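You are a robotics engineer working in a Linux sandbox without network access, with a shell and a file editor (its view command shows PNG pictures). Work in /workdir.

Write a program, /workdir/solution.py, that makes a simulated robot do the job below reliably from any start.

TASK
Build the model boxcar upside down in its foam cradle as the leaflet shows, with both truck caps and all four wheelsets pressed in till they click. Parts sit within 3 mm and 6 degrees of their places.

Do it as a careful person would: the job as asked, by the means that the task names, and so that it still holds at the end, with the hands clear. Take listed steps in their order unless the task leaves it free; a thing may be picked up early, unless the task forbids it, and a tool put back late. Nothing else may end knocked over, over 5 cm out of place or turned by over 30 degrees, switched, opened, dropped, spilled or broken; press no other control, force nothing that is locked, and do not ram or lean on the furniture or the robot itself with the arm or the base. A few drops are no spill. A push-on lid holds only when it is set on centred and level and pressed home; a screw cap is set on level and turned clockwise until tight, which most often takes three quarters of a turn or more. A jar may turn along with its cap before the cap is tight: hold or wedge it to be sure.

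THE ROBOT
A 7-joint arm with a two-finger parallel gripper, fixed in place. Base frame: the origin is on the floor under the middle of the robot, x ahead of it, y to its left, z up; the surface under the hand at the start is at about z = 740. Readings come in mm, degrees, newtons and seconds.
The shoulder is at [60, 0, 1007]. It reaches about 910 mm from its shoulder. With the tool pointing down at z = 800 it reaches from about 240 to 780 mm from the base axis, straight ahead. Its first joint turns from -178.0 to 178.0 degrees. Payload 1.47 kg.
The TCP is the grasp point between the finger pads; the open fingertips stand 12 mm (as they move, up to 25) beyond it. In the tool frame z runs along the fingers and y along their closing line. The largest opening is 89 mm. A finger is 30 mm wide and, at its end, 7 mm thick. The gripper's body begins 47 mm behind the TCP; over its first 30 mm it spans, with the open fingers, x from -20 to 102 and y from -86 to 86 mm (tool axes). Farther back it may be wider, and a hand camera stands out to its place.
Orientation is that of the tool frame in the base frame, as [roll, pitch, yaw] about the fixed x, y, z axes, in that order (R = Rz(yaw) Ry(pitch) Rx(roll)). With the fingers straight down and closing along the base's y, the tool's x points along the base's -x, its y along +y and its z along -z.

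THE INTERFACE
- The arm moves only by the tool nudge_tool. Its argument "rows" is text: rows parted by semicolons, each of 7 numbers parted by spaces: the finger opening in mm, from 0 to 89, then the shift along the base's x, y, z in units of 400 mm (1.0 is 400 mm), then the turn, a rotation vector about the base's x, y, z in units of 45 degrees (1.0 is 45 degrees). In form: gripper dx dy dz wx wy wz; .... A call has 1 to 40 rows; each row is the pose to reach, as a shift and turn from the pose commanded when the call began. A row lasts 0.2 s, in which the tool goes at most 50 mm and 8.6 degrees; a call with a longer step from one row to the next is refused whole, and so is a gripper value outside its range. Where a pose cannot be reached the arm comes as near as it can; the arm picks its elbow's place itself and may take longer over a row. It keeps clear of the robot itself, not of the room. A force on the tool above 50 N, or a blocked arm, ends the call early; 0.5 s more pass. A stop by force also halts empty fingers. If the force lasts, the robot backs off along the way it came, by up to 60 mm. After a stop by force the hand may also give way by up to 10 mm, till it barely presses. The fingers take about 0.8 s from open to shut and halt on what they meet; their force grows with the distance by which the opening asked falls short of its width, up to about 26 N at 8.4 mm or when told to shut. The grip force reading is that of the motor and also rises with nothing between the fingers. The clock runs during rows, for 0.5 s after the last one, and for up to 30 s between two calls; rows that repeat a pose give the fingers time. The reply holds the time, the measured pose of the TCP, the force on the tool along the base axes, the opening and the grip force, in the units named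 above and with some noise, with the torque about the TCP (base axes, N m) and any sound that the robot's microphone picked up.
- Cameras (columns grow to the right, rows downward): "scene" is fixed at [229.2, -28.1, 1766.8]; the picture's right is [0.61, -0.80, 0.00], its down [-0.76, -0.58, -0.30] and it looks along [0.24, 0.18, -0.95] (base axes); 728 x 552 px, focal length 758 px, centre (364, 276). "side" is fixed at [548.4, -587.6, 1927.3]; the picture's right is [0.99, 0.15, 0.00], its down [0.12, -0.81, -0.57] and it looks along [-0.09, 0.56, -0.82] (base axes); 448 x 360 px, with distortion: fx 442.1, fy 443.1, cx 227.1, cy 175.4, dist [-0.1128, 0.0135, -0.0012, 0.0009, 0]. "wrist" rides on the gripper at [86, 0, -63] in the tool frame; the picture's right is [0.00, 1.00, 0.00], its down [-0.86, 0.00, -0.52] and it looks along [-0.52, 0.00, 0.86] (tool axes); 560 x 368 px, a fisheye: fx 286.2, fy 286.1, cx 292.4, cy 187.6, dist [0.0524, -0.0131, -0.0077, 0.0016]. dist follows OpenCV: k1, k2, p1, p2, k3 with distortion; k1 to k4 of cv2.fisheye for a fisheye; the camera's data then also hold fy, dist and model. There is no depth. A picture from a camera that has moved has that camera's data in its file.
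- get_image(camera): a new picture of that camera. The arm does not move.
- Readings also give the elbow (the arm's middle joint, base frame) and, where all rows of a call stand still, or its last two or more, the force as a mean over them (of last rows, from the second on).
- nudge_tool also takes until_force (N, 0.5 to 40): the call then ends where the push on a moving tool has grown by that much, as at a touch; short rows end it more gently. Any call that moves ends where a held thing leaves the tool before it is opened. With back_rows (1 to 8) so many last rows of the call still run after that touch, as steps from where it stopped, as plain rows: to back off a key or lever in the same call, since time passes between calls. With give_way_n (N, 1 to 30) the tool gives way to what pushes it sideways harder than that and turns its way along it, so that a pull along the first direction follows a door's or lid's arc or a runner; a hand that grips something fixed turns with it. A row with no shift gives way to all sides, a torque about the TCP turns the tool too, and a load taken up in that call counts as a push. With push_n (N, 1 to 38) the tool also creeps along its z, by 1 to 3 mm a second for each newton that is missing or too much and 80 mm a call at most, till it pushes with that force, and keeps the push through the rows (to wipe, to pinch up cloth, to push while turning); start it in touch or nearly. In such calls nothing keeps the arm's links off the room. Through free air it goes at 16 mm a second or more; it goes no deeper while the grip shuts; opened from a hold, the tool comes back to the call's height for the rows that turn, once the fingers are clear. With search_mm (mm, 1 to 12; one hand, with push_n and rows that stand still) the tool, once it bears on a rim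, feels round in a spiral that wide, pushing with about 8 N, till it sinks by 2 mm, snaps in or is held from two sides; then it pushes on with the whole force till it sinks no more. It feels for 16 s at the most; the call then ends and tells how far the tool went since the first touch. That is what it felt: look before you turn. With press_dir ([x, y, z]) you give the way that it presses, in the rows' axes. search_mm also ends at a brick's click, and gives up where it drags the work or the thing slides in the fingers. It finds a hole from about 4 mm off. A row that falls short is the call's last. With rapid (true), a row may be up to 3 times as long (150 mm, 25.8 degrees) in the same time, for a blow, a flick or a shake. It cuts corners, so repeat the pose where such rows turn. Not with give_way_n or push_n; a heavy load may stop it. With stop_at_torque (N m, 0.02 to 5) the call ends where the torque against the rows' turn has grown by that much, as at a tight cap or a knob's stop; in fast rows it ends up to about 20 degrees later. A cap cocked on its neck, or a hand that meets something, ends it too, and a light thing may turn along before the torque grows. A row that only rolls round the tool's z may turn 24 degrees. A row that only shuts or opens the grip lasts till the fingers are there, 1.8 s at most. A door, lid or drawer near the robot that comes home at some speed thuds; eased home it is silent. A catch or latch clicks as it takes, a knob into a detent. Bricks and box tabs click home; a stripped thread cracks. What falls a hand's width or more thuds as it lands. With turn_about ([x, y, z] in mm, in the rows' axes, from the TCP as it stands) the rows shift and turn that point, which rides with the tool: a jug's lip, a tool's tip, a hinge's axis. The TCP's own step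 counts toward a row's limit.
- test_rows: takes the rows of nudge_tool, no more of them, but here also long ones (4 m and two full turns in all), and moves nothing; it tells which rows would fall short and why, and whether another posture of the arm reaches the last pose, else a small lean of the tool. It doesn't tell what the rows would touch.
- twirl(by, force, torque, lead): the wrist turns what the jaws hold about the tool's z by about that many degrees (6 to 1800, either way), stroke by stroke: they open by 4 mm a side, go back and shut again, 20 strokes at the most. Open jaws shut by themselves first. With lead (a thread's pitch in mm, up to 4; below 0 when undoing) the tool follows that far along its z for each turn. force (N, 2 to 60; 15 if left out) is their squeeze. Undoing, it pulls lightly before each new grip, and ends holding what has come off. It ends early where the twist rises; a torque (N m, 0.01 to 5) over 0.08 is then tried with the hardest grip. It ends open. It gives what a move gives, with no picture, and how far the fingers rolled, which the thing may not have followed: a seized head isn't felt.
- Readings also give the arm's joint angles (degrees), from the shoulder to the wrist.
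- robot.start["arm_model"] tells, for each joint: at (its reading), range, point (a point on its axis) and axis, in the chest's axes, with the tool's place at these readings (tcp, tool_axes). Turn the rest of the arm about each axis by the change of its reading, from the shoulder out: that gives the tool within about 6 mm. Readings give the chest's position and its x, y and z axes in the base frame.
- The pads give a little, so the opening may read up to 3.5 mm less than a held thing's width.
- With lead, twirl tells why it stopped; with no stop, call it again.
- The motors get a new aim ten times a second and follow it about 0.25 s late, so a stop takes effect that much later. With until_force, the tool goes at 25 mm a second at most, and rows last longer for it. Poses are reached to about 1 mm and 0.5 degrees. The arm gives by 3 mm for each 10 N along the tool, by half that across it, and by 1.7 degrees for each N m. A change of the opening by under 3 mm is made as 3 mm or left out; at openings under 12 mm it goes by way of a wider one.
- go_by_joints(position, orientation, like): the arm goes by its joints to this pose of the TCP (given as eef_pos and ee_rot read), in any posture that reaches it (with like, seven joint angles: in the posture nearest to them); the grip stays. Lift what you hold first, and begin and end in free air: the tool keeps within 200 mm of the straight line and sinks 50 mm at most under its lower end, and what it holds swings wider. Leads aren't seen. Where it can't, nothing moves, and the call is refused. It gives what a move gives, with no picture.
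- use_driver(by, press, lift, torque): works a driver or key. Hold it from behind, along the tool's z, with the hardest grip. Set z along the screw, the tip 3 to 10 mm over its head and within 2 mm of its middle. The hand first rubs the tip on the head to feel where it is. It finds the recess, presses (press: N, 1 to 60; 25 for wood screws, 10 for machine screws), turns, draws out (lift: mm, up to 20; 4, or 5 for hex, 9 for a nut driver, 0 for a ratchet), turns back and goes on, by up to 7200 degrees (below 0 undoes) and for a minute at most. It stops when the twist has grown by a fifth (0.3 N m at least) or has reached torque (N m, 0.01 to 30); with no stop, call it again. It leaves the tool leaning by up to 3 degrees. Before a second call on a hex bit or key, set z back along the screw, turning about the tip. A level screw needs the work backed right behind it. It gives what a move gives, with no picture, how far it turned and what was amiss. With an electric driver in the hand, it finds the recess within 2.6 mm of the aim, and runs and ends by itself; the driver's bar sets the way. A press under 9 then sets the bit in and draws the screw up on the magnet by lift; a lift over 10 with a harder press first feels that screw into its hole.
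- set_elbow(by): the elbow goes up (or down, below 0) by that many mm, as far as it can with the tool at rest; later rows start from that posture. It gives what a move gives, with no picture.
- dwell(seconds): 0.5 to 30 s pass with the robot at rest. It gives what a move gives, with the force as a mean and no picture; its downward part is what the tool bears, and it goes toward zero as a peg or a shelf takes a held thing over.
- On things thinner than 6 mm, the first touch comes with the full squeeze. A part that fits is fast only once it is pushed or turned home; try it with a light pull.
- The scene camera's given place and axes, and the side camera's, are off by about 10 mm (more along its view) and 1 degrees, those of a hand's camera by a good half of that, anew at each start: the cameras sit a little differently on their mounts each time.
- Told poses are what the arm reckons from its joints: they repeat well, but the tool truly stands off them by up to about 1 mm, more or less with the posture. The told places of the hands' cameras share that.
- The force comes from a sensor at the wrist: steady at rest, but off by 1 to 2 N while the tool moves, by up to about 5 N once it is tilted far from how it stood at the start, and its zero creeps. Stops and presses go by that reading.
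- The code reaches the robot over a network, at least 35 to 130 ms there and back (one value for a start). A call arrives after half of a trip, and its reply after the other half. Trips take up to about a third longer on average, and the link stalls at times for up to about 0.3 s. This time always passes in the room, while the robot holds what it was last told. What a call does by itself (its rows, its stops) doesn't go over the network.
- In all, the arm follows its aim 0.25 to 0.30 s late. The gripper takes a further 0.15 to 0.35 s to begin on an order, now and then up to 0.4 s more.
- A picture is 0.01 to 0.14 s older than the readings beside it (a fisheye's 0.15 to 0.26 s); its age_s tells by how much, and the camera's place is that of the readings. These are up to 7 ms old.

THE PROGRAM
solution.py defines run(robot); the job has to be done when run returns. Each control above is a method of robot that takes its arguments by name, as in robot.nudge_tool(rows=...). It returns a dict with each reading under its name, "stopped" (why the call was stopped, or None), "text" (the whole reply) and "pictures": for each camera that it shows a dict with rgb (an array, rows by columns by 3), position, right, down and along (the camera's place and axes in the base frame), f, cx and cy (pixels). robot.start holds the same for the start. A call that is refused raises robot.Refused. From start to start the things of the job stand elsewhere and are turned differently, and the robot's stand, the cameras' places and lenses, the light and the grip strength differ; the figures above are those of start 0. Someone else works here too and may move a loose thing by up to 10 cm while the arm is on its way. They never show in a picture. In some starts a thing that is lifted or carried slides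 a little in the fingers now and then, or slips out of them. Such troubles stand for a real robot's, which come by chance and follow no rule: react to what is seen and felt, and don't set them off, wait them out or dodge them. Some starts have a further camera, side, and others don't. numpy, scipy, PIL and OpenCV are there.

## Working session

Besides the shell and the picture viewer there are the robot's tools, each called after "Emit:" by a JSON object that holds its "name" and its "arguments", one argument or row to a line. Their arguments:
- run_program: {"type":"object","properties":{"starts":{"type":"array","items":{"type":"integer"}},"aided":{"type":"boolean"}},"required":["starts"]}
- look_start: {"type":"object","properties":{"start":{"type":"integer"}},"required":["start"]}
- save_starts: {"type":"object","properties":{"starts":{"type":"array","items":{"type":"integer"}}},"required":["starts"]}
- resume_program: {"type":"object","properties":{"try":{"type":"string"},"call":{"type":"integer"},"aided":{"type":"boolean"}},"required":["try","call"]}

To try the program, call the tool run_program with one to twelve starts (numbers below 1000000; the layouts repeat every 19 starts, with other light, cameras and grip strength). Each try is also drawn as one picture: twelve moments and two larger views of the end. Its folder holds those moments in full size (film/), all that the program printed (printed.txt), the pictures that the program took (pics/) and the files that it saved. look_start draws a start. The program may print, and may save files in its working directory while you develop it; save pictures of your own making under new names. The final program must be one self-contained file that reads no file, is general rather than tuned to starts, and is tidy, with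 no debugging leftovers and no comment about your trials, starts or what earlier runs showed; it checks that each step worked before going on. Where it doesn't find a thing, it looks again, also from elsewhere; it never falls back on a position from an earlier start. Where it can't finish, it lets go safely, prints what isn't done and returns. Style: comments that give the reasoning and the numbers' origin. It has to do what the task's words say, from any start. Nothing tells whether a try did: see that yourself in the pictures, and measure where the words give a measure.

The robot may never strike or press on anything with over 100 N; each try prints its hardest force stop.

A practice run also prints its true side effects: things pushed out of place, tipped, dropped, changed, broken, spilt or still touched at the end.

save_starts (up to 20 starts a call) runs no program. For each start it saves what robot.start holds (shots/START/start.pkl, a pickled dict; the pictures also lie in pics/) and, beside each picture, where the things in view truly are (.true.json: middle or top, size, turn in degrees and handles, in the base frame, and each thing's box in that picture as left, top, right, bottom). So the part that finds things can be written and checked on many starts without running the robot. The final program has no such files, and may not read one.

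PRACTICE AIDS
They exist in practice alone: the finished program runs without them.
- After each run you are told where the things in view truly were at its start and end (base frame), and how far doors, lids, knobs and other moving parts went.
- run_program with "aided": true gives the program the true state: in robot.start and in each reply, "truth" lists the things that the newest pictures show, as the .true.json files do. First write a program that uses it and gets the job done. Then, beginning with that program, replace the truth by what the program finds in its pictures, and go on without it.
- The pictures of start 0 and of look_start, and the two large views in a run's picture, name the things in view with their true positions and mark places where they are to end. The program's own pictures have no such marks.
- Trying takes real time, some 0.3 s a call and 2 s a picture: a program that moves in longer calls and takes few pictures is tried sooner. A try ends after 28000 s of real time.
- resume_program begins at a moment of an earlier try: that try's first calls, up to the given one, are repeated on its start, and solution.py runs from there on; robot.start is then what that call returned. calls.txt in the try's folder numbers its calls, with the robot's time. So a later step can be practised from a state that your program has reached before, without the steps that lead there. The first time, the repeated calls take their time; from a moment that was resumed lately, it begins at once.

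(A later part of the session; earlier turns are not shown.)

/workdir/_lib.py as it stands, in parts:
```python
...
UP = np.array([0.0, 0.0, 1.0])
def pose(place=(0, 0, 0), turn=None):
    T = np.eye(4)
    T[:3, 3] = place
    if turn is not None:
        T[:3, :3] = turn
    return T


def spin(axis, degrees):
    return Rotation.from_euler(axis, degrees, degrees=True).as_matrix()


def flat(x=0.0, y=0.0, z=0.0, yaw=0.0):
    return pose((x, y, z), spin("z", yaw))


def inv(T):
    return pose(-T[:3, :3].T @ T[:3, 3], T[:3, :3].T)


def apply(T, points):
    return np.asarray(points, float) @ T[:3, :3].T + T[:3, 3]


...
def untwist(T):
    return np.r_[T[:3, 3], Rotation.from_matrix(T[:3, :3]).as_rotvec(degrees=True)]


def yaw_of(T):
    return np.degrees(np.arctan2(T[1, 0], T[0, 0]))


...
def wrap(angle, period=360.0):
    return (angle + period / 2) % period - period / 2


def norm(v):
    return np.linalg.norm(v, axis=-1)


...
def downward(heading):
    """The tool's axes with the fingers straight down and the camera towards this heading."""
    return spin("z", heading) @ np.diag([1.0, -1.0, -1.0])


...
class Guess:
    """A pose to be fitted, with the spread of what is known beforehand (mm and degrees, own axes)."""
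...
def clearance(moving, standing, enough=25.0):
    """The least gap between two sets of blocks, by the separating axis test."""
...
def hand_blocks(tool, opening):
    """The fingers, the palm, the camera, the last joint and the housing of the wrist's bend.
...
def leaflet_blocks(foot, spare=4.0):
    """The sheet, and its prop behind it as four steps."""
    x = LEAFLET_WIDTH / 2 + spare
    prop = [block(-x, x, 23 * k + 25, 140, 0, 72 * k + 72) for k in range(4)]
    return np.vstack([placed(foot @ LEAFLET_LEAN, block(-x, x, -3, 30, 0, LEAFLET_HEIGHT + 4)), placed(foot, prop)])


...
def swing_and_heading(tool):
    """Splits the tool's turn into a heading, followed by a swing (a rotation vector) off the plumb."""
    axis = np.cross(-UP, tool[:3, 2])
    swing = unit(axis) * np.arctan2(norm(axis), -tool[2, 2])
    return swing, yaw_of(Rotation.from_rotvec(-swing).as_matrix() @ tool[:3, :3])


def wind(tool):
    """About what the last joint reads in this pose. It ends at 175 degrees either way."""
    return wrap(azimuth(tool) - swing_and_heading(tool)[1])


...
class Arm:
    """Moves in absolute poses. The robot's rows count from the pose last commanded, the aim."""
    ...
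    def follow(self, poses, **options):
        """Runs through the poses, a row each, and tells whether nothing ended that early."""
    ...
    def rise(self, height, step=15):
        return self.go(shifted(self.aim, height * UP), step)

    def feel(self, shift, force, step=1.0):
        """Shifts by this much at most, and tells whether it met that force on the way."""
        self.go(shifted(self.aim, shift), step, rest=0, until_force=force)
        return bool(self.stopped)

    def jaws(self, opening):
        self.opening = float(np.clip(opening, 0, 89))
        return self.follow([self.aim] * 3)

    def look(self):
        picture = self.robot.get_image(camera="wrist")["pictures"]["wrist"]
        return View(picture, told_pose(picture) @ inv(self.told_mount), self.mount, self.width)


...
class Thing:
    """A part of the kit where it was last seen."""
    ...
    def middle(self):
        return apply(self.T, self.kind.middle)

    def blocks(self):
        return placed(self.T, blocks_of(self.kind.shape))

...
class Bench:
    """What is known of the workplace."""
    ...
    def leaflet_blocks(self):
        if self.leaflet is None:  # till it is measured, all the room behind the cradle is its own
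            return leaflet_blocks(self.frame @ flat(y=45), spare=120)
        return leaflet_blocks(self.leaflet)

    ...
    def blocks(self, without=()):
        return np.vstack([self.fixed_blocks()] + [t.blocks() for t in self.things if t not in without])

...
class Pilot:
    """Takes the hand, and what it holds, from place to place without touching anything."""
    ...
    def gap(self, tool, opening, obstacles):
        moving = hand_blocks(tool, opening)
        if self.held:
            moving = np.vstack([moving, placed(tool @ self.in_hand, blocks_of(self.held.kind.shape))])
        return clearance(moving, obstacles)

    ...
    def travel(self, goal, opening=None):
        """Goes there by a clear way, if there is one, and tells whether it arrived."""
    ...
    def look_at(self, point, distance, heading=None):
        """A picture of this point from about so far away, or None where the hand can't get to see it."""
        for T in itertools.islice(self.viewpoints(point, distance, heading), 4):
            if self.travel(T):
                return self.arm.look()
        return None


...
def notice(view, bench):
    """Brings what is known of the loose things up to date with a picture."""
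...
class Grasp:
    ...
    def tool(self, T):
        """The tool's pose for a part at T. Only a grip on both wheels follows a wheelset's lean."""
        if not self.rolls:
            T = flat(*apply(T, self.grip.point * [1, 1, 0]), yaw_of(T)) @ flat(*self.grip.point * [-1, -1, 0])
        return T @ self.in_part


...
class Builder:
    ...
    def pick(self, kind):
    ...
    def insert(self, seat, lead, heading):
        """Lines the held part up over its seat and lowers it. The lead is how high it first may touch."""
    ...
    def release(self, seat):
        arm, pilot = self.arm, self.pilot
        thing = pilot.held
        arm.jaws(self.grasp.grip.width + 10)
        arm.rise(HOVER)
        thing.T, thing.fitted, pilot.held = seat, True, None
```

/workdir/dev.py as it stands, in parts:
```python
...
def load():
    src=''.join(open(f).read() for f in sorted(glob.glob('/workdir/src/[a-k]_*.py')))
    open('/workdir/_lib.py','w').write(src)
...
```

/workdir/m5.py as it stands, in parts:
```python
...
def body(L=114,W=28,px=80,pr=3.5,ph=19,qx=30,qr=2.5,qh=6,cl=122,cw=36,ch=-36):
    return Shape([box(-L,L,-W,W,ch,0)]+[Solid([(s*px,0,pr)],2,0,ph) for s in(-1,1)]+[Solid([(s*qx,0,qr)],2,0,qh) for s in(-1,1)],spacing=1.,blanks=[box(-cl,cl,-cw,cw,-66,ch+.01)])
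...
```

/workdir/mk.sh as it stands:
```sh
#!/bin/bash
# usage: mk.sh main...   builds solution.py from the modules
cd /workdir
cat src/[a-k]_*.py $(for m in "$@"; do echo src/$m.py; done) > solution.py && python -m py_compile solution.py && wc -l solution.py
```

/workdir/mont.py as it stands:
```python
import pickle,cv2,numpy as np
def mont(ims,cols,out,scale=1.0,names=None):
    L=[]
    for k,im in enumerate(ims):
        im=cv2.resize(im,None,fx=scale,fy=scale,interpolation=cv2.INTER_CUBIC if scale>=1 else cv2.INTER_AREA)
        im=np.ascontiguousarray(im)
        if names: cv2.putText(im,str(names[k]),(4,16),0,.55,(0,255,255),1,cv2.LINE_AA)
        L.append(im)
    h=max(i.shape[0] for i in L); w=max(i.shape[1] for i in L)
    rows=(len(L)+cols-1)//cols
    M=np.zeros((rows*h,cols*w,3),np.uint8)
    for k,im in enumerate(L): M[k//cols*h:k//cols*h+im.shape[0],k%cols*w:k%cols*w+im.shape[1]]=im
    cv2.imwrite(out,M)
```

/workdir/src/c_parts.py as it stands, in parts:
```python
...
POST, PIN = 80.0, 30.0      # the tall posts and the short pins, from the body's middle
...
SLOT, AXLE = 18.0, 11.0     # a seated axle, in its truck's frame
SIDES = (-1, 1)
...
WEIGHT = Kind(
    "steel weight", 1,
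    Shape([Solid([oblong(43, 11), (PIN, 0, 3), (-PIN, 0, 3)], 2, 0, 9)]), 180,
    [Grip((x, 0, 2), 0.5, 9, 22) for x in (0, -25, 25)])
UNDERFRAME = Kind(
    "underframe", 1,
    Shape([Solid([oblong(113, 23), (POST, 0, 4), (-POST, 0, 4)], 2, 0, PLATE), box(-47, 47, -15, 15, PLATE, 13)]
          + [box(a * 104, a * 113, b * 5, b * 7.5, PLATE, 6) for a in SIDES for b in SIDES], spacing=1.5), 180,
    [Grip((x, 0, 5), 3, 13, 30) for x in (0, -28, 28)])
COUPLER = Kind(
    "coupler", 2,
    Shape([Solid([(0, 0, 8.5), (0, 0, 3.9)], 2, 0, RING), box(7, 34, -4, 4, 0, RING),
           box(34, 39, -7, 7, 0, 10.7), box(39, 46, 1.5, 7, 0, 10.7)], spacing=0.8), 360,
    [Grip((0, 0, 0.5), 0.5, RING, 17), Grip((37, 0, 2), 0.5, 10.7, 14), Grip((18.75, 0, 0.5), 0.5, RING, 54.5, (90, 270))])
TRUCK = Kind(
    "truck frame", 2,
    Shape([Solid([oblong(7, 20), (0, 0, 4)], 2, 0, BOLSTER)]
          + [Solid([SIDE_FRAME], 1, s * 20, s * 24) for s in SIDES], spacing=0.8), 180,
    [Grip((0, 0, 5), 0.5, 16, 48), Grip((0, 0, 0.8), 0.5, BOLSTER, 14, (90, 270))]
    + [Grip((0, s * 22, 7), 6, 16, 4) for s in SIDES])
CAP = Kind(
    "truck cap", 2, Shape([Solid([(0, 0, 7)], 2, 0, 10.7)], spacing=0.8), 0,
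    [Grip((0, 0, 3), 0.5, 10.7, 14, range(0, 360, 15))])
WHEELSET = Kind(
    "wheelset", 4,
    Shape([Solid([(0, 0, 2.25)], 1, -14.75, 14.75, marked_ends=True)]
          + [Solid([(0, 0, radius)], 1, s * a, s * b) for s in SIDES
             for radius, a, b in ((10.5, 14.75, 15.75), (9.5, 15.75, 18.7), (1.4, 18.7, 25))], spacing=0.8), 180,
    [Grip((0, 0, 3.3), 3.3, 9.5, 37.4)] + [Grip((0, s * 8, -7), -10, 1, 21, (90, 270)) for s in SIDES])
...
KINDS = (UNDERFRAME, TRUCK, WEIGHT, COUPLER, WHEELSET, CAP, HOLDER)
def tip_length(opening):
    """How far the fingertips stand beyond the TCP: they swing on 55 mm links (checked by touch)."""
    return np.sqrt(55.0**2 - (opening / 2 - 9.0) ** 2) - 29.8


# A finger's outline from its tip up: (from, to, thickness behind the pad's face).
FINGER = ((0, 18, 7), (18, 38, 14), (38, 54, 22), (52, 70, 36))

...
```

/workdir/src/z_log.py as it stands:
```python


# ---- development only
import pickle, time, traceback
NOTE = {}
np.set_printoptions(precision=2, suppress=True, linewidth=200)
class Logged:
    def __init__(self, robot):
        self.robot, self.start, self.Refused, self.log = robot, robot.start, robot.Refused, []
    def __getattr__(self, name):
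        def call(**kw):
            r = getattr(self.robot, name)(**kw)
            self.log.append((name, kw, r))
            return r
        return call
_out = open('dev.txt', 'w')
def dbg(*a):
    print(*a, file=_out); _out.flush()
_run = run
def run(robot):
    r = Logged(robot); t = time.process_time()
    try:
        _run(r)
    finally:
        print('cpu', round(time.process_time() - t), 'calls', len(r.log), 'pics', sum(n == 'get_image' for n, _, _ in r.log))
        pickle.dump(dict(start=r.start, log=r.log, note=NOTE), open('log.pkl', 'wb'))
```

View /workdir/v/a.png

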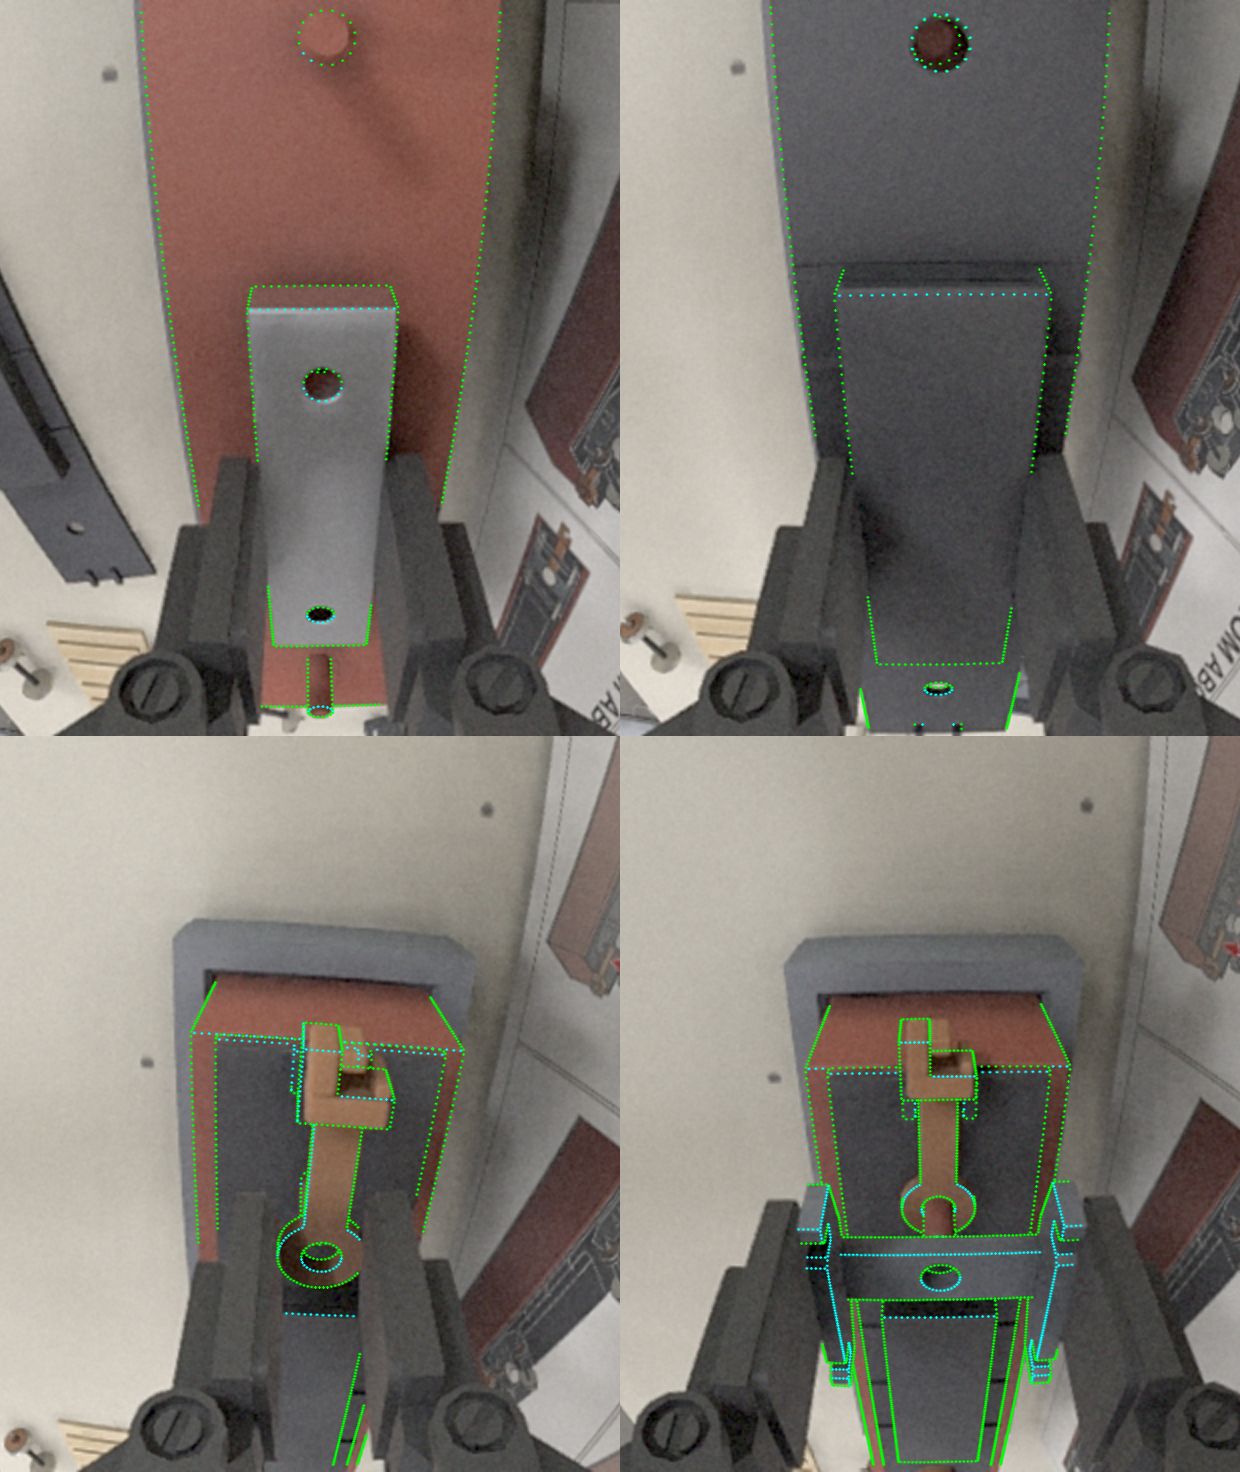

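```bash
cd /workdir && ls runs/008_start15/film && python - <<'E'
import cv2,glob,numpy as np
F=sorted(glob.glob('runs/008_start15/film/*'))
I=[cv2.imread(f,0).astype('float32') for f in F]
print(I[0].shape)
for f,i in zip(F,I):
    if i.shape!=I[0].shape: continue
    h,w=i.shape
    a,b=int(.25*h),int(.6*h); c,d=int(.22*w),int(.36*w)
    print(f.split('/')[-1],np.round(cv2.phaseCorrelate(I[0][a:b,c:d].copy(),i[a:b,c:d].copy())[0],2))
E
sed -n 30,48p runs/008_start15/calls.txt
```

```text
00_0s.png
01_26s.png
02_46s.png
03_80s.png
04_99s.png
05_119s.png
06_146s.png
07_172s.png
08_203s.png
09_240s.png
10_284s.png
11_331s.png
(400, 640)
00_0s.png [0. 0.]
01_26s.png [-0.05 -0.02]
02_46s.png [-0.05 -0.02]
03_80s.png [-0.   -0.18]
04_99s.png [-0.05 -0.01]
05_119s.png [-0.06 -0.02]
06_146s.png [-0.06 -0.  ]
07_172s.png [-0.06 -0.01]
08_203s.png [-0.07 -0.01]
09_240s.png [-1.67  0.72]
10_284s.png [-1.67  0.72]
11_331s.png [-1.79  0.62]
30 44.4 s nudge_tool
31 44.5 s get_image
32 45.8 s set_elbow
33 45.9 s test_rows
34 48.1 s nudge_tool
35 48.2 s get_image
36 67.2 s test_rows
37 74.0 s nudge_tool
38 74.1 s get_image
39 76.3 s nudge_tool
40 79.5 s nudge_tool
41 81.3 s nudge_tool
42 82.7 s nudge_tool
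43 82.9 s test_rows
44 87.8 s nudge_tool
45 88.8 s nudge_tool
46 88.9 s get_image
47 90.6 s nudge_tool
48 91.5 s nudge_tool
```

```bash
cd /workdir && python - <<'E'
from dev import *
L=pickle.load(open('runs/008_start15/log.pkl','rb')); N=L['note']; b=Bench(N['body']); b.leaflet=N['leaflet']
print((inv(b.frame)@b.leaflet)[:2,3],yaw_of(inv(b.frame)@b.leaflet))
for k,(n,kw,r) in enumerate(L['log']):
    if 'eef_pos' in r and 200<r['time_s']<245:
        T=pose(r['eef_pos'],Rotation.from_euler('xyz',r['ee_rot'],degrees=True).as_matrix())
        H=hand_blocks(T,r['width']); c=[clearance(H[i:i+1],b.leaflet_blocks(),99) for i in range(len(H))]
        print(k+1,n,r['time_s'],apply(inv(b.frame),T[:3,3]).round(),round(wrap(swing_and_heading(T)[1]-yaw_of(b.frame))),r['width'],len(kw.get('rows','').split(';')),'gap',np.argmin(c),round(min(c)),np.round(r['joint angles']),apply(inv(b.frame),r['elbow']).round())
E
```

```text
[-31.  59.] 0.27414039373322213
119 nudge_tool 202.3 [-232. -141.   25.] -130 28.8 21 gap 0 99 [ 20.  22.  23. 129. -16.  32. -85.] [  20. -343.  521.]
120 nudge_tool 203.3 [-232. -141.   26.] -130 28.8 2 gap 0 99 [ 20.  22.  23. 129. -16.  32. -85.] [  21. -343.  522.]
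121 nudge_tool 205.3 [-232. -141.   26.] -130 16.8 3 gap 0 99 [ 20.  22.  23. 129. -16.  32. -85.] [  21. -343.  522.]
122 nudge_tool 206.5 [-231. -141.   56.] -130 16.8 3 gap 0 99 [ 18.  17.  26. 128. -12.  36. -87.] [  28. -362.  533.]
124 nudge_tool 214.4 [ 70.  -4. 135.] 7 16.8 36 gap 8 51 [  1.   8.   1. 123.  -0.  49.  86.] [  88. -388.  550.]
125 nudge_tool 216.0 [ 79.  -0. 115.] 0 16.8 5 gap 9 48 [  1.  10.   0. 124.  -0.  46.  92.] [  89. -375.  546.]
126 nudge_tool 217.0 [ 80.  -0. 115.] 0 16.8 2 gap 9 48 [  1.  10.   0. 124.  -0.  46.  92.] [  89. -375.  546.]
128 nudge_tool 218.8 [ 81.  -1. 112.] 0 16.8 5 gap 9 46 [  1.  11.   0. 124.  -2.  46.  93.] [  88. -372.  545.]
129 nudge_tool 219.8 [ 81.  -1. 112.] 0 16.8 2 gap 9 46 [  1.  11.   0. 124.  -2.  46.  93.] [  88. -373.  545.]
131 nudge_tool 225.1 [81. -0. 94.] 0 16.8 23 gap 8 41 [  2.  13.   0. 124.  -2.  43.  93.] [  88. -363.  541.]
132 nudge_tool 226.7 [81. -0. 94.] 0 26.9 3 gap 8 41 [  2.  13.   0. 124.  -2.  43.  93.] [  88. -363.  541.]
133 nudge_tool 228.1 [ 82.  -0. 139.] 0 26.9 4 gap 8 50 [  2.   8.  -0. 122.  -2.  50.  93.] [  88. -385.  549.]
134 nudge_tool 230.1 [ 82.  -0. 139.] 0 79.7 3 gap 3 32 [  2.   8.  -0. 122.  -2.  50.  93.] [  88. -385.  549.]
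137 nudge_tool 234.1 [248.  69.  73.] 65 53.5 15 gap 3 5 [-17.  30.   1. 103.  -1.  47.  10.] [ 145. -297.  495.]
139 nudge_tool 237.0 [248.  68.  54.] 65 53.5 4 gap 3 2 [-17.  32.   1. 104.  -1.  45.  10.] [ 147. -290.  489.]
140 nudge_tool 240.2 [248.  69.  28.] 65 53.5 13 gap 3 1 [-16.  34.   1. 104.  -1.  42.  10.] [ 150. -280.  479.]
141 nudge_tool 242.5 [248.  69.  28.] 65 48.0 3 gap 3 4 [-17.  34.   1. 104.  -1.  42.  10.] [ 150. -280.  479.]
142 nudge_tool 243.7 [248.  69.  58.] 65 48.0 3 gap 3 6 [-16.  31.   1. 103.  -1.  45.  10.] [ 145. -291.  490.]
```

View /workdir/runs/008_start15/film/09_240s.png

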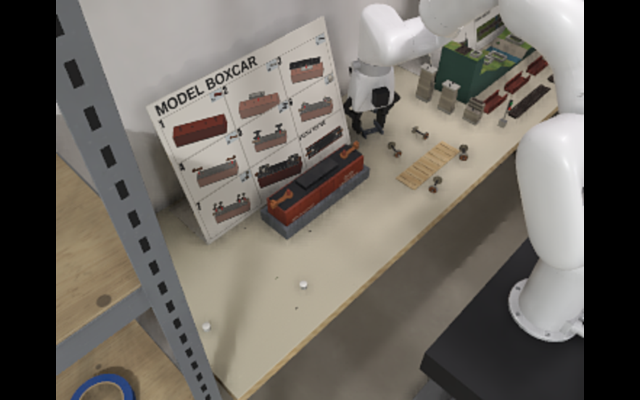

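```bash
cd /workdir && sed -i 's/(52, 70, 36))/(52, 80, 42))/' src/c_parts.py && cat > state.py <<'E'
"""usage: state.py RUN CALL -> src/y_state.py with restore(robot) (dev only)"""
import sys,pickle,numpy as np
run,call=sys.argv[1],int(sys.argv[2])
L=pickle.load(open(run+'/log.pkl','rb')); N=L['note']
r=lambda T:'None' if T is None else 'np.array(%s)'%np.round(T,7).tolist()
S=[s for s in N.get('states',[]) if s[0]<=call]
things=S[-1][1] if S else []
open('src/y_state.py','w').write(f'''
def restore(robot):
    if 'wrist' not in robot.start['pictures']: robot.start['pictures']['wrist'] = robot.get_image(camera='wrist')['pictures']['wrist']
    arm = Arm(robot); arm.told_mount = {r(N['told'])}; arm.mount = Guess({r(N['mount'])}, [.01] * 6)
    bench = Bench({r(N['body'])}); bench.leaflet = {r(N['leaflet'])}
    K = {{k.name: k for k in KINDS}}
    for n, T, score, fitted in [{', '.join('(%r, %s, %.2f, %r)'%(n,r(T),s,f) for n,T,s,f in things)}]:
        bench.things.append(Thing(K[n], T, score)); bench.things[-1].fitted = fitted
    NOTE['body'] = bench.body; NOTE['mount'] = arm.mount.T; NOTE['told'] = arm.told_mount; NOTE['leaflet'] = bench.leaflet
    return Pilot(arm, bench)
''')
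E
cat >> src/z_log.py <<'E'
def snap(pilot):
    NOTE.setdefault('states', []).append((len(pilot.arm.robot.log), [(t.kind.name, t.T, t.score, t.fitted) for t in pilot.bench.things]))
E
python state.py runs/008_start15 184 && cat > src/y3.py <<'E'
def tail(arm): return [l for l in arm.text.split('\n') if not l.split(':')[0] in ('time_s','eef_pos','ee_rot','contact_force','wrist_torque','width','gripper_force','joint angles','elbow','chest position','chest axes') and 'joints allow' not in l]
def run(robot):
    pilot = restore(robot); arm, bench = pilot.arm, pilot.bench
    for kind, T in [(WEIGHT, flat()), (UNDERFRAME, flat())] + [(COUPLER, flat(s * POST, 0, 3, 90 - 90 * s)) for s in SIDES] + [(TRUCK, flat(s * POST, 0, 7)) for s in SIDES]:
        bench.things.append(Thing(kind, bench.body @ T)); bench.things[-1].fitted = True
    arm.jaws(60); arm.rise(45); arm.jaws(89)
    Y = yaw_of(bench.body)
    def side_looks(x):
        for heading, pitch in ((90, 35), (-90, -20), (-60, -20), (45, 30), (0, 0)):
            axes = downward(Y + heading * 1 + (0 if x > 0 or heading in (90, -90) else 0)) @ spin('y', pitch)
            for d in (130, 160):
                T = pose(apply(bench.body, (x, 0, 10)) - axes @ (arm.mount.T[:3, 3] + d * spin('y', -22) @ UP), axes)
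                if abs(wind(T)) < 165 and pilot.gap(T, 89, bench.blocks()) > 10 and pilot.travel(T):
                    arm.follow([arm.aim] * 2); arm.look(); dbg('side', heading, pitch, d, len(robot.log)); break
    b = Builder(pilot)
    for s in SIDES:
        b.pick(CAP)
        seat = flat(s * POST, 0, 12)
        home = b.insert(lambda: bench.body @ seat, 8, Y + 90 - 90 * s)
        dbg(tail(arm))
        if s < 0:
            for f in (8, 14, 20):
                arm.feel(-12 * UP, f, 0.5)
                dbg('press held', f, untwist(inv(home) @ arm.tool), arm.force, arm.width, tail(arm))
        b.release(bench.body @ seat); arm.jaws(80); arm.look()
        pilot.travel(bench.body @ seat @ pose((0, 0, 10.7 + 12 + tip_length(0)), downward(90 - 90 * s)), 0)
        for f in (3, 8, 14, 20, 30):
            arm.feel(-16 * UP, f, 0.5 if f > 3 else 1)
            dbg('press shut', f, 'tip', arm.tool[2, 3] - tip_length(0) - bench.body[2, 3], arm.force, arm.width, tail(arm))
        arm.rise(45); arm.jaws(89); arm.look()
        snap(pilot)
    side_looks(80)
    for s, e in ((1, 1), (1, -1)):
        b.pick(WHEELSET)
        truck = [t for t in bench.things if t.kind is TRUCK and t.fitted and apply(inv(bench.body), t.middle())[0] * s > 0][0]
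        home = b.insert(lambda: truck.T @ flat(e * SLOT, 0, AXLE), 6.4, Y + 90 - 90 * s)
        dbg(tail(arm))
        b.release(truck.T @ flat(e * SLOT, 0, AXLE)); arm.jaws(80); arm.look()
        pilot.travel(truck.T @ pose((e * (SLOT + 6), 0, AXLE + 2.25 + 14 + tip_length(0)), downward(0)), 0)
        for f in (3, 8, 14, 20, 30):
            arm.feel(-18 * UP, f, 0.5 if f > 3 else 1)
            dbg('press shut', f, 'tip', arm.tool[2, 3] - tip_length(0) - bench.body[2, 3], arm.force, arm.width, tail(arm))
        arm.rise(45); arm.jaws(89); arm.look()
        snap(pilot)
    side_looks(80)
E
./mk.sh y_state y3 z_log
```

```text
1577 solution.py
```

Emit:
{"name": "resume_program", "arguments": {
  "try": "008_start15",
  "call": 184
}}

```text
start 15: the program crashed; ended at 377 s after 35 calls; force stops 0; side effects: none; picture: runs/009_start15/film.png
truly, at the start (base frame, mm): steel weight middle [570.0, 407.0, 744.0], turned 17.0 degrees; underframe middle [425.0, 79.0, 746.0], turned -77.0 degrees; knuckle coupler middle [378.0, 410.0, 745.0], turned -1.0 degrees; truck frame middle [651.0, -243.0, 748.0], turned -1.0 degrees; knuckle coupler middle [385.0, 333.0, 745.0], turned 139.0 degrees; truck frame middle [601.0, -155.0, 748.0], turned 155.0 degrees; truck cap middle [459.0, 444.0, 745.0], turned 33.0 degrees; wheelset middle [506.0, -227.0, 750.0], turned 88.0 degrees; wheelset middle [378.0, -111.0, 750.0], turned -163.0 degrees; truck cap middle [401.0, 267.0, 745.0], turned 133.0 degrees; wheelset middle [512.0, -137.0, 750.0], turned 66.0 degrees; wheelset middle [392.0, -241.0, 750.0], turned -147.0 degrees; boxcar body middle [540.0, 90.0, 785.0], turned -90.0 degrees; wheelset holder middle [430.0, -160.0, 743.0],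 turned -90.0 degrees; boxcar leaflet middle [668.0, 120.0, 885.0], turned -90.0 degrees; medium stone pier middle [520.0, -355.0, 782.0], turned -90.0 degrees
truly, at the end (base frame, mm): steel weight middle [540.0, 90.0, 808.0], turned 90.0 degrees; underframe middle [540.0, 89.0, 810.0], turned 90.0 degrees; knuckle coupler middle [540.0, 189.0, 813.0], turned 90.0 degrees; truck frame middle [540.0, 10.0, 819.0], turned 90.0 degrees; knuckle coupler middle [540.0, -9.0, 813.0], turned -90.0 degrees; truck frame middle [541.0, 169.0, 819.0], turned -90.0 degrees; truck cap middle [459.0, 444.0, 745.0], turned 33.0 degrees; wheelset middle [506.0, -227.0, 750.0], turned 88.0 degrees; wheelset middle [378.0, -111.0, 750.0], turned -163.0 degrees; truck cap middle [425.0, 246.0, 747.0], turned 33.0 degrees; wheelset middle [512.0, -137.0, 750.0], turned 66.0 degrees; wheelset middle [392.0, -241.0, 750.0], turned -147.0 degrees; boxcar body middle [540.0, 90.0, 785.0], turned -90.0 degrees; boxcar leaflet middle [669.0, 123.0, 885.0], turned -90.0 degrees; wheelset holder middle [430.0, -160.0, 743.0], turned -90.0 degrees
cpu 13 calls 35 pics 8
Traceback (most recent call last):
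  File "solution.py", line 1572, in run
    _run(r)
    ~~~~^^^
  File "solution.py", line 1523, in run
    home = b.insert(lambda: bench.body @ seat, 8, Y + 90 - 90 * s)
  File "solution.py", line 1473, in insert
    raise Trouble("no way to the seat")
<run_path>.Trouble: no way to the seat
```

```bash
cd /workdir && cat runs/009_start15/dev.txt | cut -c1-220; tail -8 runs/009_start15/calls.txt; python - <<'E'
from dev import *
L=pickle.load(open('runs/009_start15/log.pkl','rb')); b=Bench(L['note']['body'])
for k,(n,kw,r) in list(enumerate(L['log']))[-8:]:
    if 'eef_pos' in r: print(k+1,n,apply(inv(b.frame),r['eef_pos']).round(1),r['width'],r['gripper_force'],r['stopped'],[l for l in r['text'].split('\n') if 'sound' in l])
E
```

```text
approach truck cap grip 14 135 cost 0 moved [ 0.12 -0.14 -0.1  -0.   -0.   -0.05] agree 0.88 True call 29
down False -0.1 [-0.2  0.   0.3]
shut 13.9 14 [-0.2  0.   0.3]
lifted 13.9 [-0.6  0.   0.2]
212 366.1 s nudge_tool
213 366.1 s get_image
214 368.7 s nudge_tool
215 371.9 s nudge_tool
216 373.5 s nudge_tool
217 374.7 s nudge_tool
218 374.8 s test_rows
219 376.8 s nudge_tool
28 nudge_tool [-177.1 -139.8   73. ] 88.8 0.0 None []
30 nudge_tool [-177.1 -139.7   53.5] 25.9 0.2 None []
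31 nudge_tool [-177.3 -139.9   28. ] 25.9 0.0 None []
32 nudge_tool [-177.2 -139.9   27.9] 13.9 27.6 None []
33 nudge_tool [-177.4 -140.1   58.1] 13.9 27.8 None []
35 nudge_tool [-133.4  -76.8  135.3] 0.0 22.4 stopped in row 8: the held thing left the tool; the commanded pose is now the measured one []
```

View /workdir/runs/009_start15/film.png

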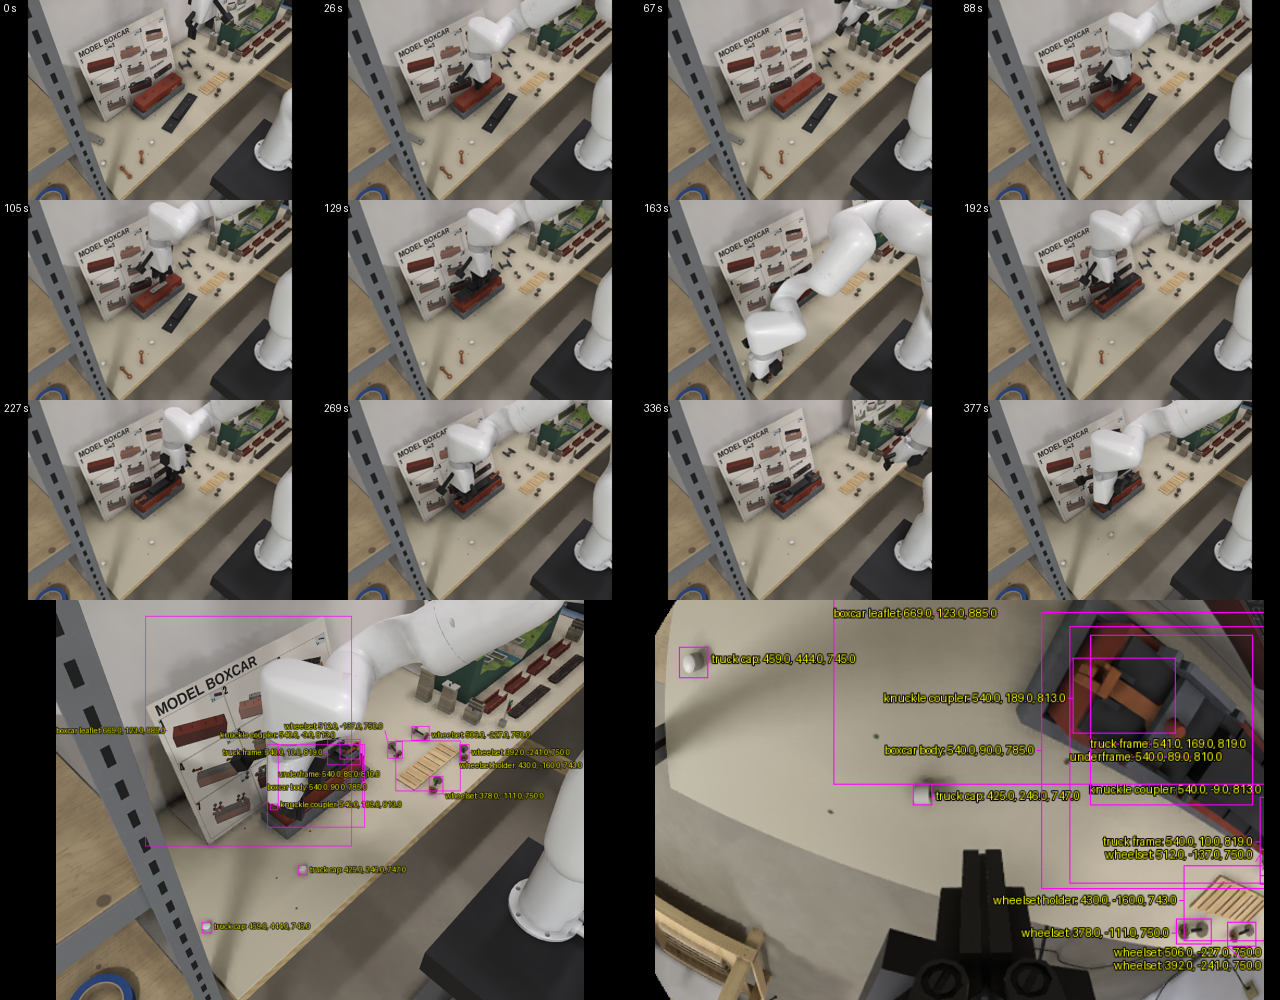

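```bash
cd /workdir && python - <<'E'
s=open('src/y3.py').read()
s=s.replace("    arm.jaws(60); arm.rise(45); arm.jaws(89)\n","    arm.jaws(89); notice(pilot.look_at(np.array([459., 444, 745]), 200), bench); bench.things = [t for t in bench.things if t.fitted or norm(t.middle() - (459, 444, 745)) < 20]\n")
s=s.replace("    for s in SIDES:\n        b.pick(CAP)","    for s in (1,):\n        b.pick(CAP)").replace("if s < 0:\n            for f in (8, 14, 20):","if s > 0:\n            for f in (8,):")
open('src/y3.py','w').write(s)
E
./mk.sh y_state y3 z_log
```

```text
1577 solution.py
```

Emit:
{"name": "resume_program", "arguments": {
  "try": "009_start15",
  "call": 219
}}

```text
start 15: the program ran to its end; ended at 644 s after 152 calls; force stops 1, the hardest at 50 N; side effects: none; picture: runs/010_start15/film.png
truly, at the start (base frame, mm): steel weight middle [570.0, 407.0, 744.0], turned 17.0 degrees; underframe middle [425.0, 79.0, 746.0], turned -77.0 degrees; knuckle coupler middle [378.0, 410.0, 745.0], turned -1.0 degrees; truck frame middle [651.0, -243.0, 748.0], turned -1.0 degrees; knuckle coupler middle [385.0, 333.0, 745.0], turned 139.0 degrees; truck frame middle [601.0, -155.0, 748.0], turned 155.0 degrees; truck cap middle [459.0, 444.0, 745.0], turned 33.0 degrees; wheelset middle [506.0, -227.0, 750.0], turned 88.0 degrees; wheelset middle [378.0, -111.0, 750.0], turned -163.0 degrees; truck cap middle [401.0, 267.0, 745.0], turned 133.0 degrees; wheelset middle [512.0, -137.0, 750.0], turned 66.0 degrees; wheelset middle [392.0, -241.0, 750.0], turned -147.0 degrees; boxcar body middle [540.0, 90.0, 785.0], turned -90.0 degrees; wheelset holder middle [430.0, -160.0, 743.0], turned -90.0 degrees; boxcar leaflet middle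 [668.0, 120.0, 885.0], turned -90.0 degrees; medium stone pier middle [520.0, -355.0, 782.0], turned -90.0 degrees
truly, at the end (base frame, mm): underframe middle [541.0, 89.0, 810.0], turned 90.0 degrees; knuckle coupler middle [541.0, 189.0, 813.0], turned 90.0 degrees; truck frame middle [541.0, 9.0, 819.0], turned 100.0 degrees; knuckle coupler middle [541.0, -9.0, 813.0], turned -91.0 degrees; truck frame middle [541.0, 169.0, 819.0], turned -90.0 degrees; truck cap middle [541.0, 9.0, 823.0], turned 35.0 degrees; wheelset middle [538.0, 27.0, 822.0], turned 100.0 degrees; wheelset middle [544.0, -9.0, 822.0], turned 99.0 degrees; truck cap middle [541.0, 170.0, 823.0], turned 87.0 degrees; wheelset middle [512.0, -137.0, 750.0], turned 66.0 degrees; wheelset middle [392.0, -241.0, 750.0], turned -147.0 degrees; boxcar body middle [541.0, 90.0, 785.0], turned -90.0 degrees; boxcar leaflet middle [669.0, 123.0, 885.0], turned -90.0 degrees; wheelset holder middle [430.0, -160.0, 743.0], turned -90.0 degrees; medium stone pier middle [520.0, -355.0, 782.0], turned -90.0 degrees; tall stone pier middle [590.0, -355.0, 790.0], turned -90.0 degrees
cpu 18 calls 152 pics 32
```

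```bash
cd /workdir && sed -e 's/np.float64//g' runs/010_start15/dev.txt | cut -c1-260
```

```text
approach truck cap grip 14 0 cost 0 moved [-0.15 -0.06 -0.04  0.    0.    2.28] agree 0.77 True call 8
down False 0.55 [-0.6  0.2  0.1]
shut 13.7 14 [-0.5  0.2  0.1]
lifted 13.7 [-0.4  0.1  0. ]
measure slack [ 0.   -0.27  0.34  0.01  0.08  0.  ] hand [ 0.51 -0.31 -0.35  0.05  0.25 -0.  ] agree [(0.85), (0.0), (0.86), (0.49), (0.72), (0.8), (0.81), (0.8)] call 16
off [ 0.17  0.53  2.8  -0.27  0.33 -0.52] aim [-0.34 -0.2  -0.5   0.1  -0.1   0.57]
measure slack [ 0.01 -0.14  0.26  0.01  0.02 -0.05] hand [ 0.26 -0.35 -0.55  0.07  0.45  0.  ] agree [(0.86), (0.0), (0.85), (0.56), (0.74), (0.0), (0.82), (0.82)] call 19
off [-0.47  0.22 -0.24  0.07  0.24  0.27] aim [ 0.3  -0.33 -0.3   0.07 -0.13  0.29]
measure slack [-0.18 -0.38  0.32  0.01  0.01 -0.06] hand [ 0.13 -0.35 -0.71  0.09  0.6   0.  ] agree [(0.84), (0.0), (0.84), (0.53), (0.71), (0.0), (0.86), (0.77)] call 22
off [ 0.26 -0.08 -0.18  0.08  0.38  0.29] aim [-0.03 -0.15 -0.16 -0.   -0.37  0.02]
measure slack [ 0.01 -0.53  0.2   0.    0.03 -0.02] hand [ 0.07 -0.35 -0.73  0.11  0.79  0.  ] agree [(0.78), (0.0), (0.78), (0.58), (0.67), (0.0), (0.85), (0.81)] call 25
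off [ 0.03  0.02  0.11 -0.3   0.22 -0.26] aim [-0.08 -0.27 -0.58  0.21 -0.35  0.23]
sunk True [-0.29 -0.6  -0.81  0.    0.    0.  ] [-0.6  0.3  0.6] 13.7 call 27
["stopped in row 13: the force on the tool changed by as much as was asked; the commanded pose now lies on the row's line, as far along as the tool got"]
press held 8 [-0.29 -0.7  -0.81  0.    0.    0.  ] [-0.8  0.2  1.2] 13.7 ["stopped in row 9: the force on the tool changed by as much as was asked; the commanded pose now lies on the row's line, as far along as the tool got"]
press shut 3 tip 24.499999534997755 [-0.3 -0.1  0.5] 0.0 ["stopped in row 12: the force on the tool changed by as much as was asked; the commanded pose now lies on the row's line, as far along as the tool got"]
press shut 8 tip 24.399999534997733 [-1.   0.   1.5] 0.0 ["stopped in row 10: the force on the tool changed by as much as was asked; the commanded pose now lies on the row's line, as far along as the tool got"]
press shut 14 tip 23.1999995349978 [-1.3  0.2  1.4] 0.0 ['heard: snap', "stopped in row 21: the force on the tool changed by as much as was asked; the commanded pose now lies on the row's line, as far along as the tool got"]
press shut 20 tip 23.399999534997733 [-1.8 -0.2  2.5] 0.0 ["stopped in row 21: the force on the tool changed by as much as was asked; the commanded pose now lies on the row's line, as far along as the tool got"]
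press shut 30 tip 23.399999534997733 [-2.1 -0.1  2.7] 0.0 ["stopped in row 32: the force on the tool changed by as much as was asked; the commanded pose now lies on the row's line, as far along as the tool got"]
side 90 35 130 46
side -60 -20 130 50
side 45 30 130 54
side 0 0 130 58
approach wheelset grip 37.4 0 cost 0 moved [-1.95 -0.69  0.29  0.79  0.    0.38] agree 0.79 True call 65
down False -1.06 [-0.2 -0.1  0.1]
shut 38.4 37.4 [-0.5  0.1  0.3]
lifted 38.4 [-0.4  0.  -0.3]
measure slack [ 0.22  0.53  0.29 -0.    0.05  0.01] hand [-1.67 -0.47  0.34 -0.27  0.   -0.07] agree [(0.86), (0.0), (0.88), (0.0), (0.68), (0.0), (0.82), (0.95), (0.83)] call 74
off [ 2.63  0.16  1.89 -0.06 -0.06 -0.1 ] aim [-0.56 -0.28  1.34  0.31  0.07  0.14]
measure slack [ 0.3   0.79  0.2  -0.    0.02  0.08] hand [-1.37 -0.48  0.38 -0.31  0.    0.02] agree [(0.79), (0.0), (0.88), (0.0), (0.66), (0.0), (0.78), (0.9), (0.79)] call 77
off [-0.76 -0.06  0.39  0.34  0.29 -0.25] aim [-0.29 -0.44  1.25 -0.03 -0.27  0.24]
measure slack [-0.05  0.64  0.11  0.    0.02  0.08] hand [-1.3  -0.5   0.38 -0.36  0.   -0.02] agree [(0.8), (0.0), (0.86), (0.0), (0.66), (0.0), (0.79), (0.89), (0.76)] call 80
off [-0.46  0.31 -0.26  0.02 -0.06 -0.16] aim [ 0.47 -0.38  0.96  0.03 -0.16  0.49]
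measure slack [0.26 0.71 0.13 0.   0.01 0.06] hand [-1.57 -0.47  0.45 -0.37  0.   -0.02] agree [(0.78), (0.0), (0.87), (0.0), (0.68), (0.0), (0.8), (0.92), (0.78)] call 83
off [ 0.72 -0.36 -0.13  0.04 -0.06  0.45] aim [-0.38 -0.19  1.52  0.01 -0.1   0.15]
sunk True [-0.6  -0.11 -2.37  0.    0.    0.  ] [-0.6 -0.1  0.1] 38.4 call 85
["stopped in row 12: the force on the tool changed by as much as was asked; the commanded pose now lies on the row's line, as far along as the tool got"]
press shut 3 tip 19.999999534997755 [-0.7  0.2  0.9] 0.0 ["stopped in row 17: the force on the tool changed by as much as was asked; the commanded pose now lies on the row's line, as far along as the tool got"]
press shut 8 tip 19.899999534997733 [-1.   0.3  2.2] 0.0 ["stopped in row 10: the force on the tool changed by as much as was asked; the commanded pose now lies on the row's line, as far along as the tool got"]
press shut 14 tip 19.899999534997733 [-1.9  0.3  3.7] 0.0 ['heard: snap', "stopped in row 18: the force on the tool changed by as much as was asked; the commanded pose now lies on the row's line, as far along as the tool got"]
press shut 20 tip 16.799999534997824 [-0.4  0.   3.1] 0.0 ['heard: pop', "stopped in row 24: the force on the tool changed by as much as was asked; the commanded pose now lies on the row's line, as far along as the tool got"]
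press shut 30 tip 16.499999534997755 [-1.7  0.9  4.2] 0.0 ["stopped in row 33: the force on the tool changed by as much as was asked; the commanded pose now lies on the row's line, as far along as the tool got"]
approach wheelset grip 37.4 0 cost 0 moved [-0.91 -1.6   0.04  1.42  0.02 -0.06] agree 0.77 True call 102
down False 0.42 [-0.4 -0.2 -0.3]
shut 36.7 37.4 [-0.5 -0.2 -0.2]
lifted 36.7 [-0.5  0.  -0.6]
measure slack [ 0.04  0.66  0.29 -0.03  0.09 -0.03] hand [ 0.55 -0.55 -0.49 -0.29  0.   -0.03] agree [(0.85), (0.0), (0.81), (0.4), (0.64), (0.78), (0.42), (0.86), (0.38), (0.82)] call 111
off [ 0.27  0.37  2.61  0.2  -0.14 -2.34] aim [-0.61  0.54 -0.25  0.12  0.07  0.17]
measure slack [ 0.17  0.58  0.33 -0.    0.09  0.07] hand [ 0.41 -0.55 -0.61 -0.49  0.   -0.09] agree [(0.69), (0.0), (0.82), (0.5), (0.67), (0.84), (0.33), (0.88), (0.38), (0.81)] call 114
off [-0.62  0.44  0.13  0.37 -0.15  0.04] aim [-0.1   0.66 -0.46 -0.08  0.21  0.01]
measure slack [ 0.11  0.54  0.32 -0.02  0.1   0.05] hand [ 0.39 -0.57 -0.6  -0.57  0.   -0.02] agree [(0.62), (0.0), (0.84), (0.61), (0.67), (0.85), (0.3), (0.91), (0.41), (0.81)] call 117
off [0.1  1.32 0.08 0.14 0.2  0.89] aim [ 0.42  0.32 -0.39 -0.15  0.05 -0.02]
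measure slack [-0.05  0.49  0.13 -0.03  0.07 -0.08] hand [ 0.44 -0.56 -0.53 -0.58  0.   -0.03] agree [(0.78), (0.0), (0.85), (0.52), (0.69), (0.81), (0.38), (0.92), (0.39), (0.79)] call 120
off [ 0.93  1.11  0.21 -0.19 -0.16 -1.69] aim [-0.13  0.68 -0.79  0.02  0.16 -0.12]
sunk True [-0.2  -0.25 -4.32  0.1  -0.   -0.1 ] [0.8 0.4 0.1] 36.7 call 122
["stopped in row 9: the force on the tool changed by as much as was asked; the commanded pose now lies on the row's line, as far along as the tool got"]
press shut 3 tip 22.899999534997733 [-0.1  0.   0.9] 0.0 ["stopped in row 15: the force on the tool changed by as much as was asked; the commanded pose now lies on the row's line, as far along as the tool got"]
press shut 8 tip 21.499999534997755 [-0.7  0.6  3.1] 0.0 ["stopped in row 15: the force on the tool changed by as much as was asked; the commanded pose now lies on the row's line, as far along as the tool got"]
press shut 14 tip 21.099999534997778 [-0.6  0.5  3.6] 0.0 ["stopped in row 17: the force on the tool changed by as much as was asked; the commanded pose now lies on the row's line, as far along as the tool got"]
press shut 20 tip 20.599999534997778 [-0.8  0.7  4.1] 0.0 ["stopped in row 25: the force on the tool changed by as much as was asked; the commanded pose now lies on the row's line, as far along as the tool got"]
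press shut 30 tip 16.799999534997824 [-0.8  0.7  3.8] 0.0 ['heard: snap', 'stops so far: 1, the hardest at 50 N', 'stopped in row 31: the force on the tool passed its limit at 50 N (the readings are from after the stop); the commanded pose is now the measured 
side 90 35 130 140
side -60 -20 130 144
side 45 30 130 148
side 0 0 130 152
```

```bash
cd /workdir && python - <<'E'
from dev import *
L=pickle.load(open('runs/010_start15/log.pkl','rb'))
P=[(k+1,r['pictures']['wrist']['rgb']) for k,(n,kw,r) in enumerate(L['log']) if n=='get_image']
print([k for k,_ in P])
g=lambda im:np.clip(255*(im[:,:,2::-1]/255.)**.65,0,255).astype('uint8')
sel=[46,50,89,99,140,144]
ks=[k for k,_ in P]
ims=[g(P[np.argmin(abs(np.array(ks)-s))][1])[20:330,130:450] for s in sel]
mont(ims,3,'v/a.png',1.6,sel)
E
```

```text
[1, 5, 8, 16, 19, 22, 25, 32, 42, 46, 50, 54, 58, 61, 65, 74, 77, 80, 83, 89, 99, 102, 111, 114, 117, 120, 126, 136, 140, 144, 148, 152]
```

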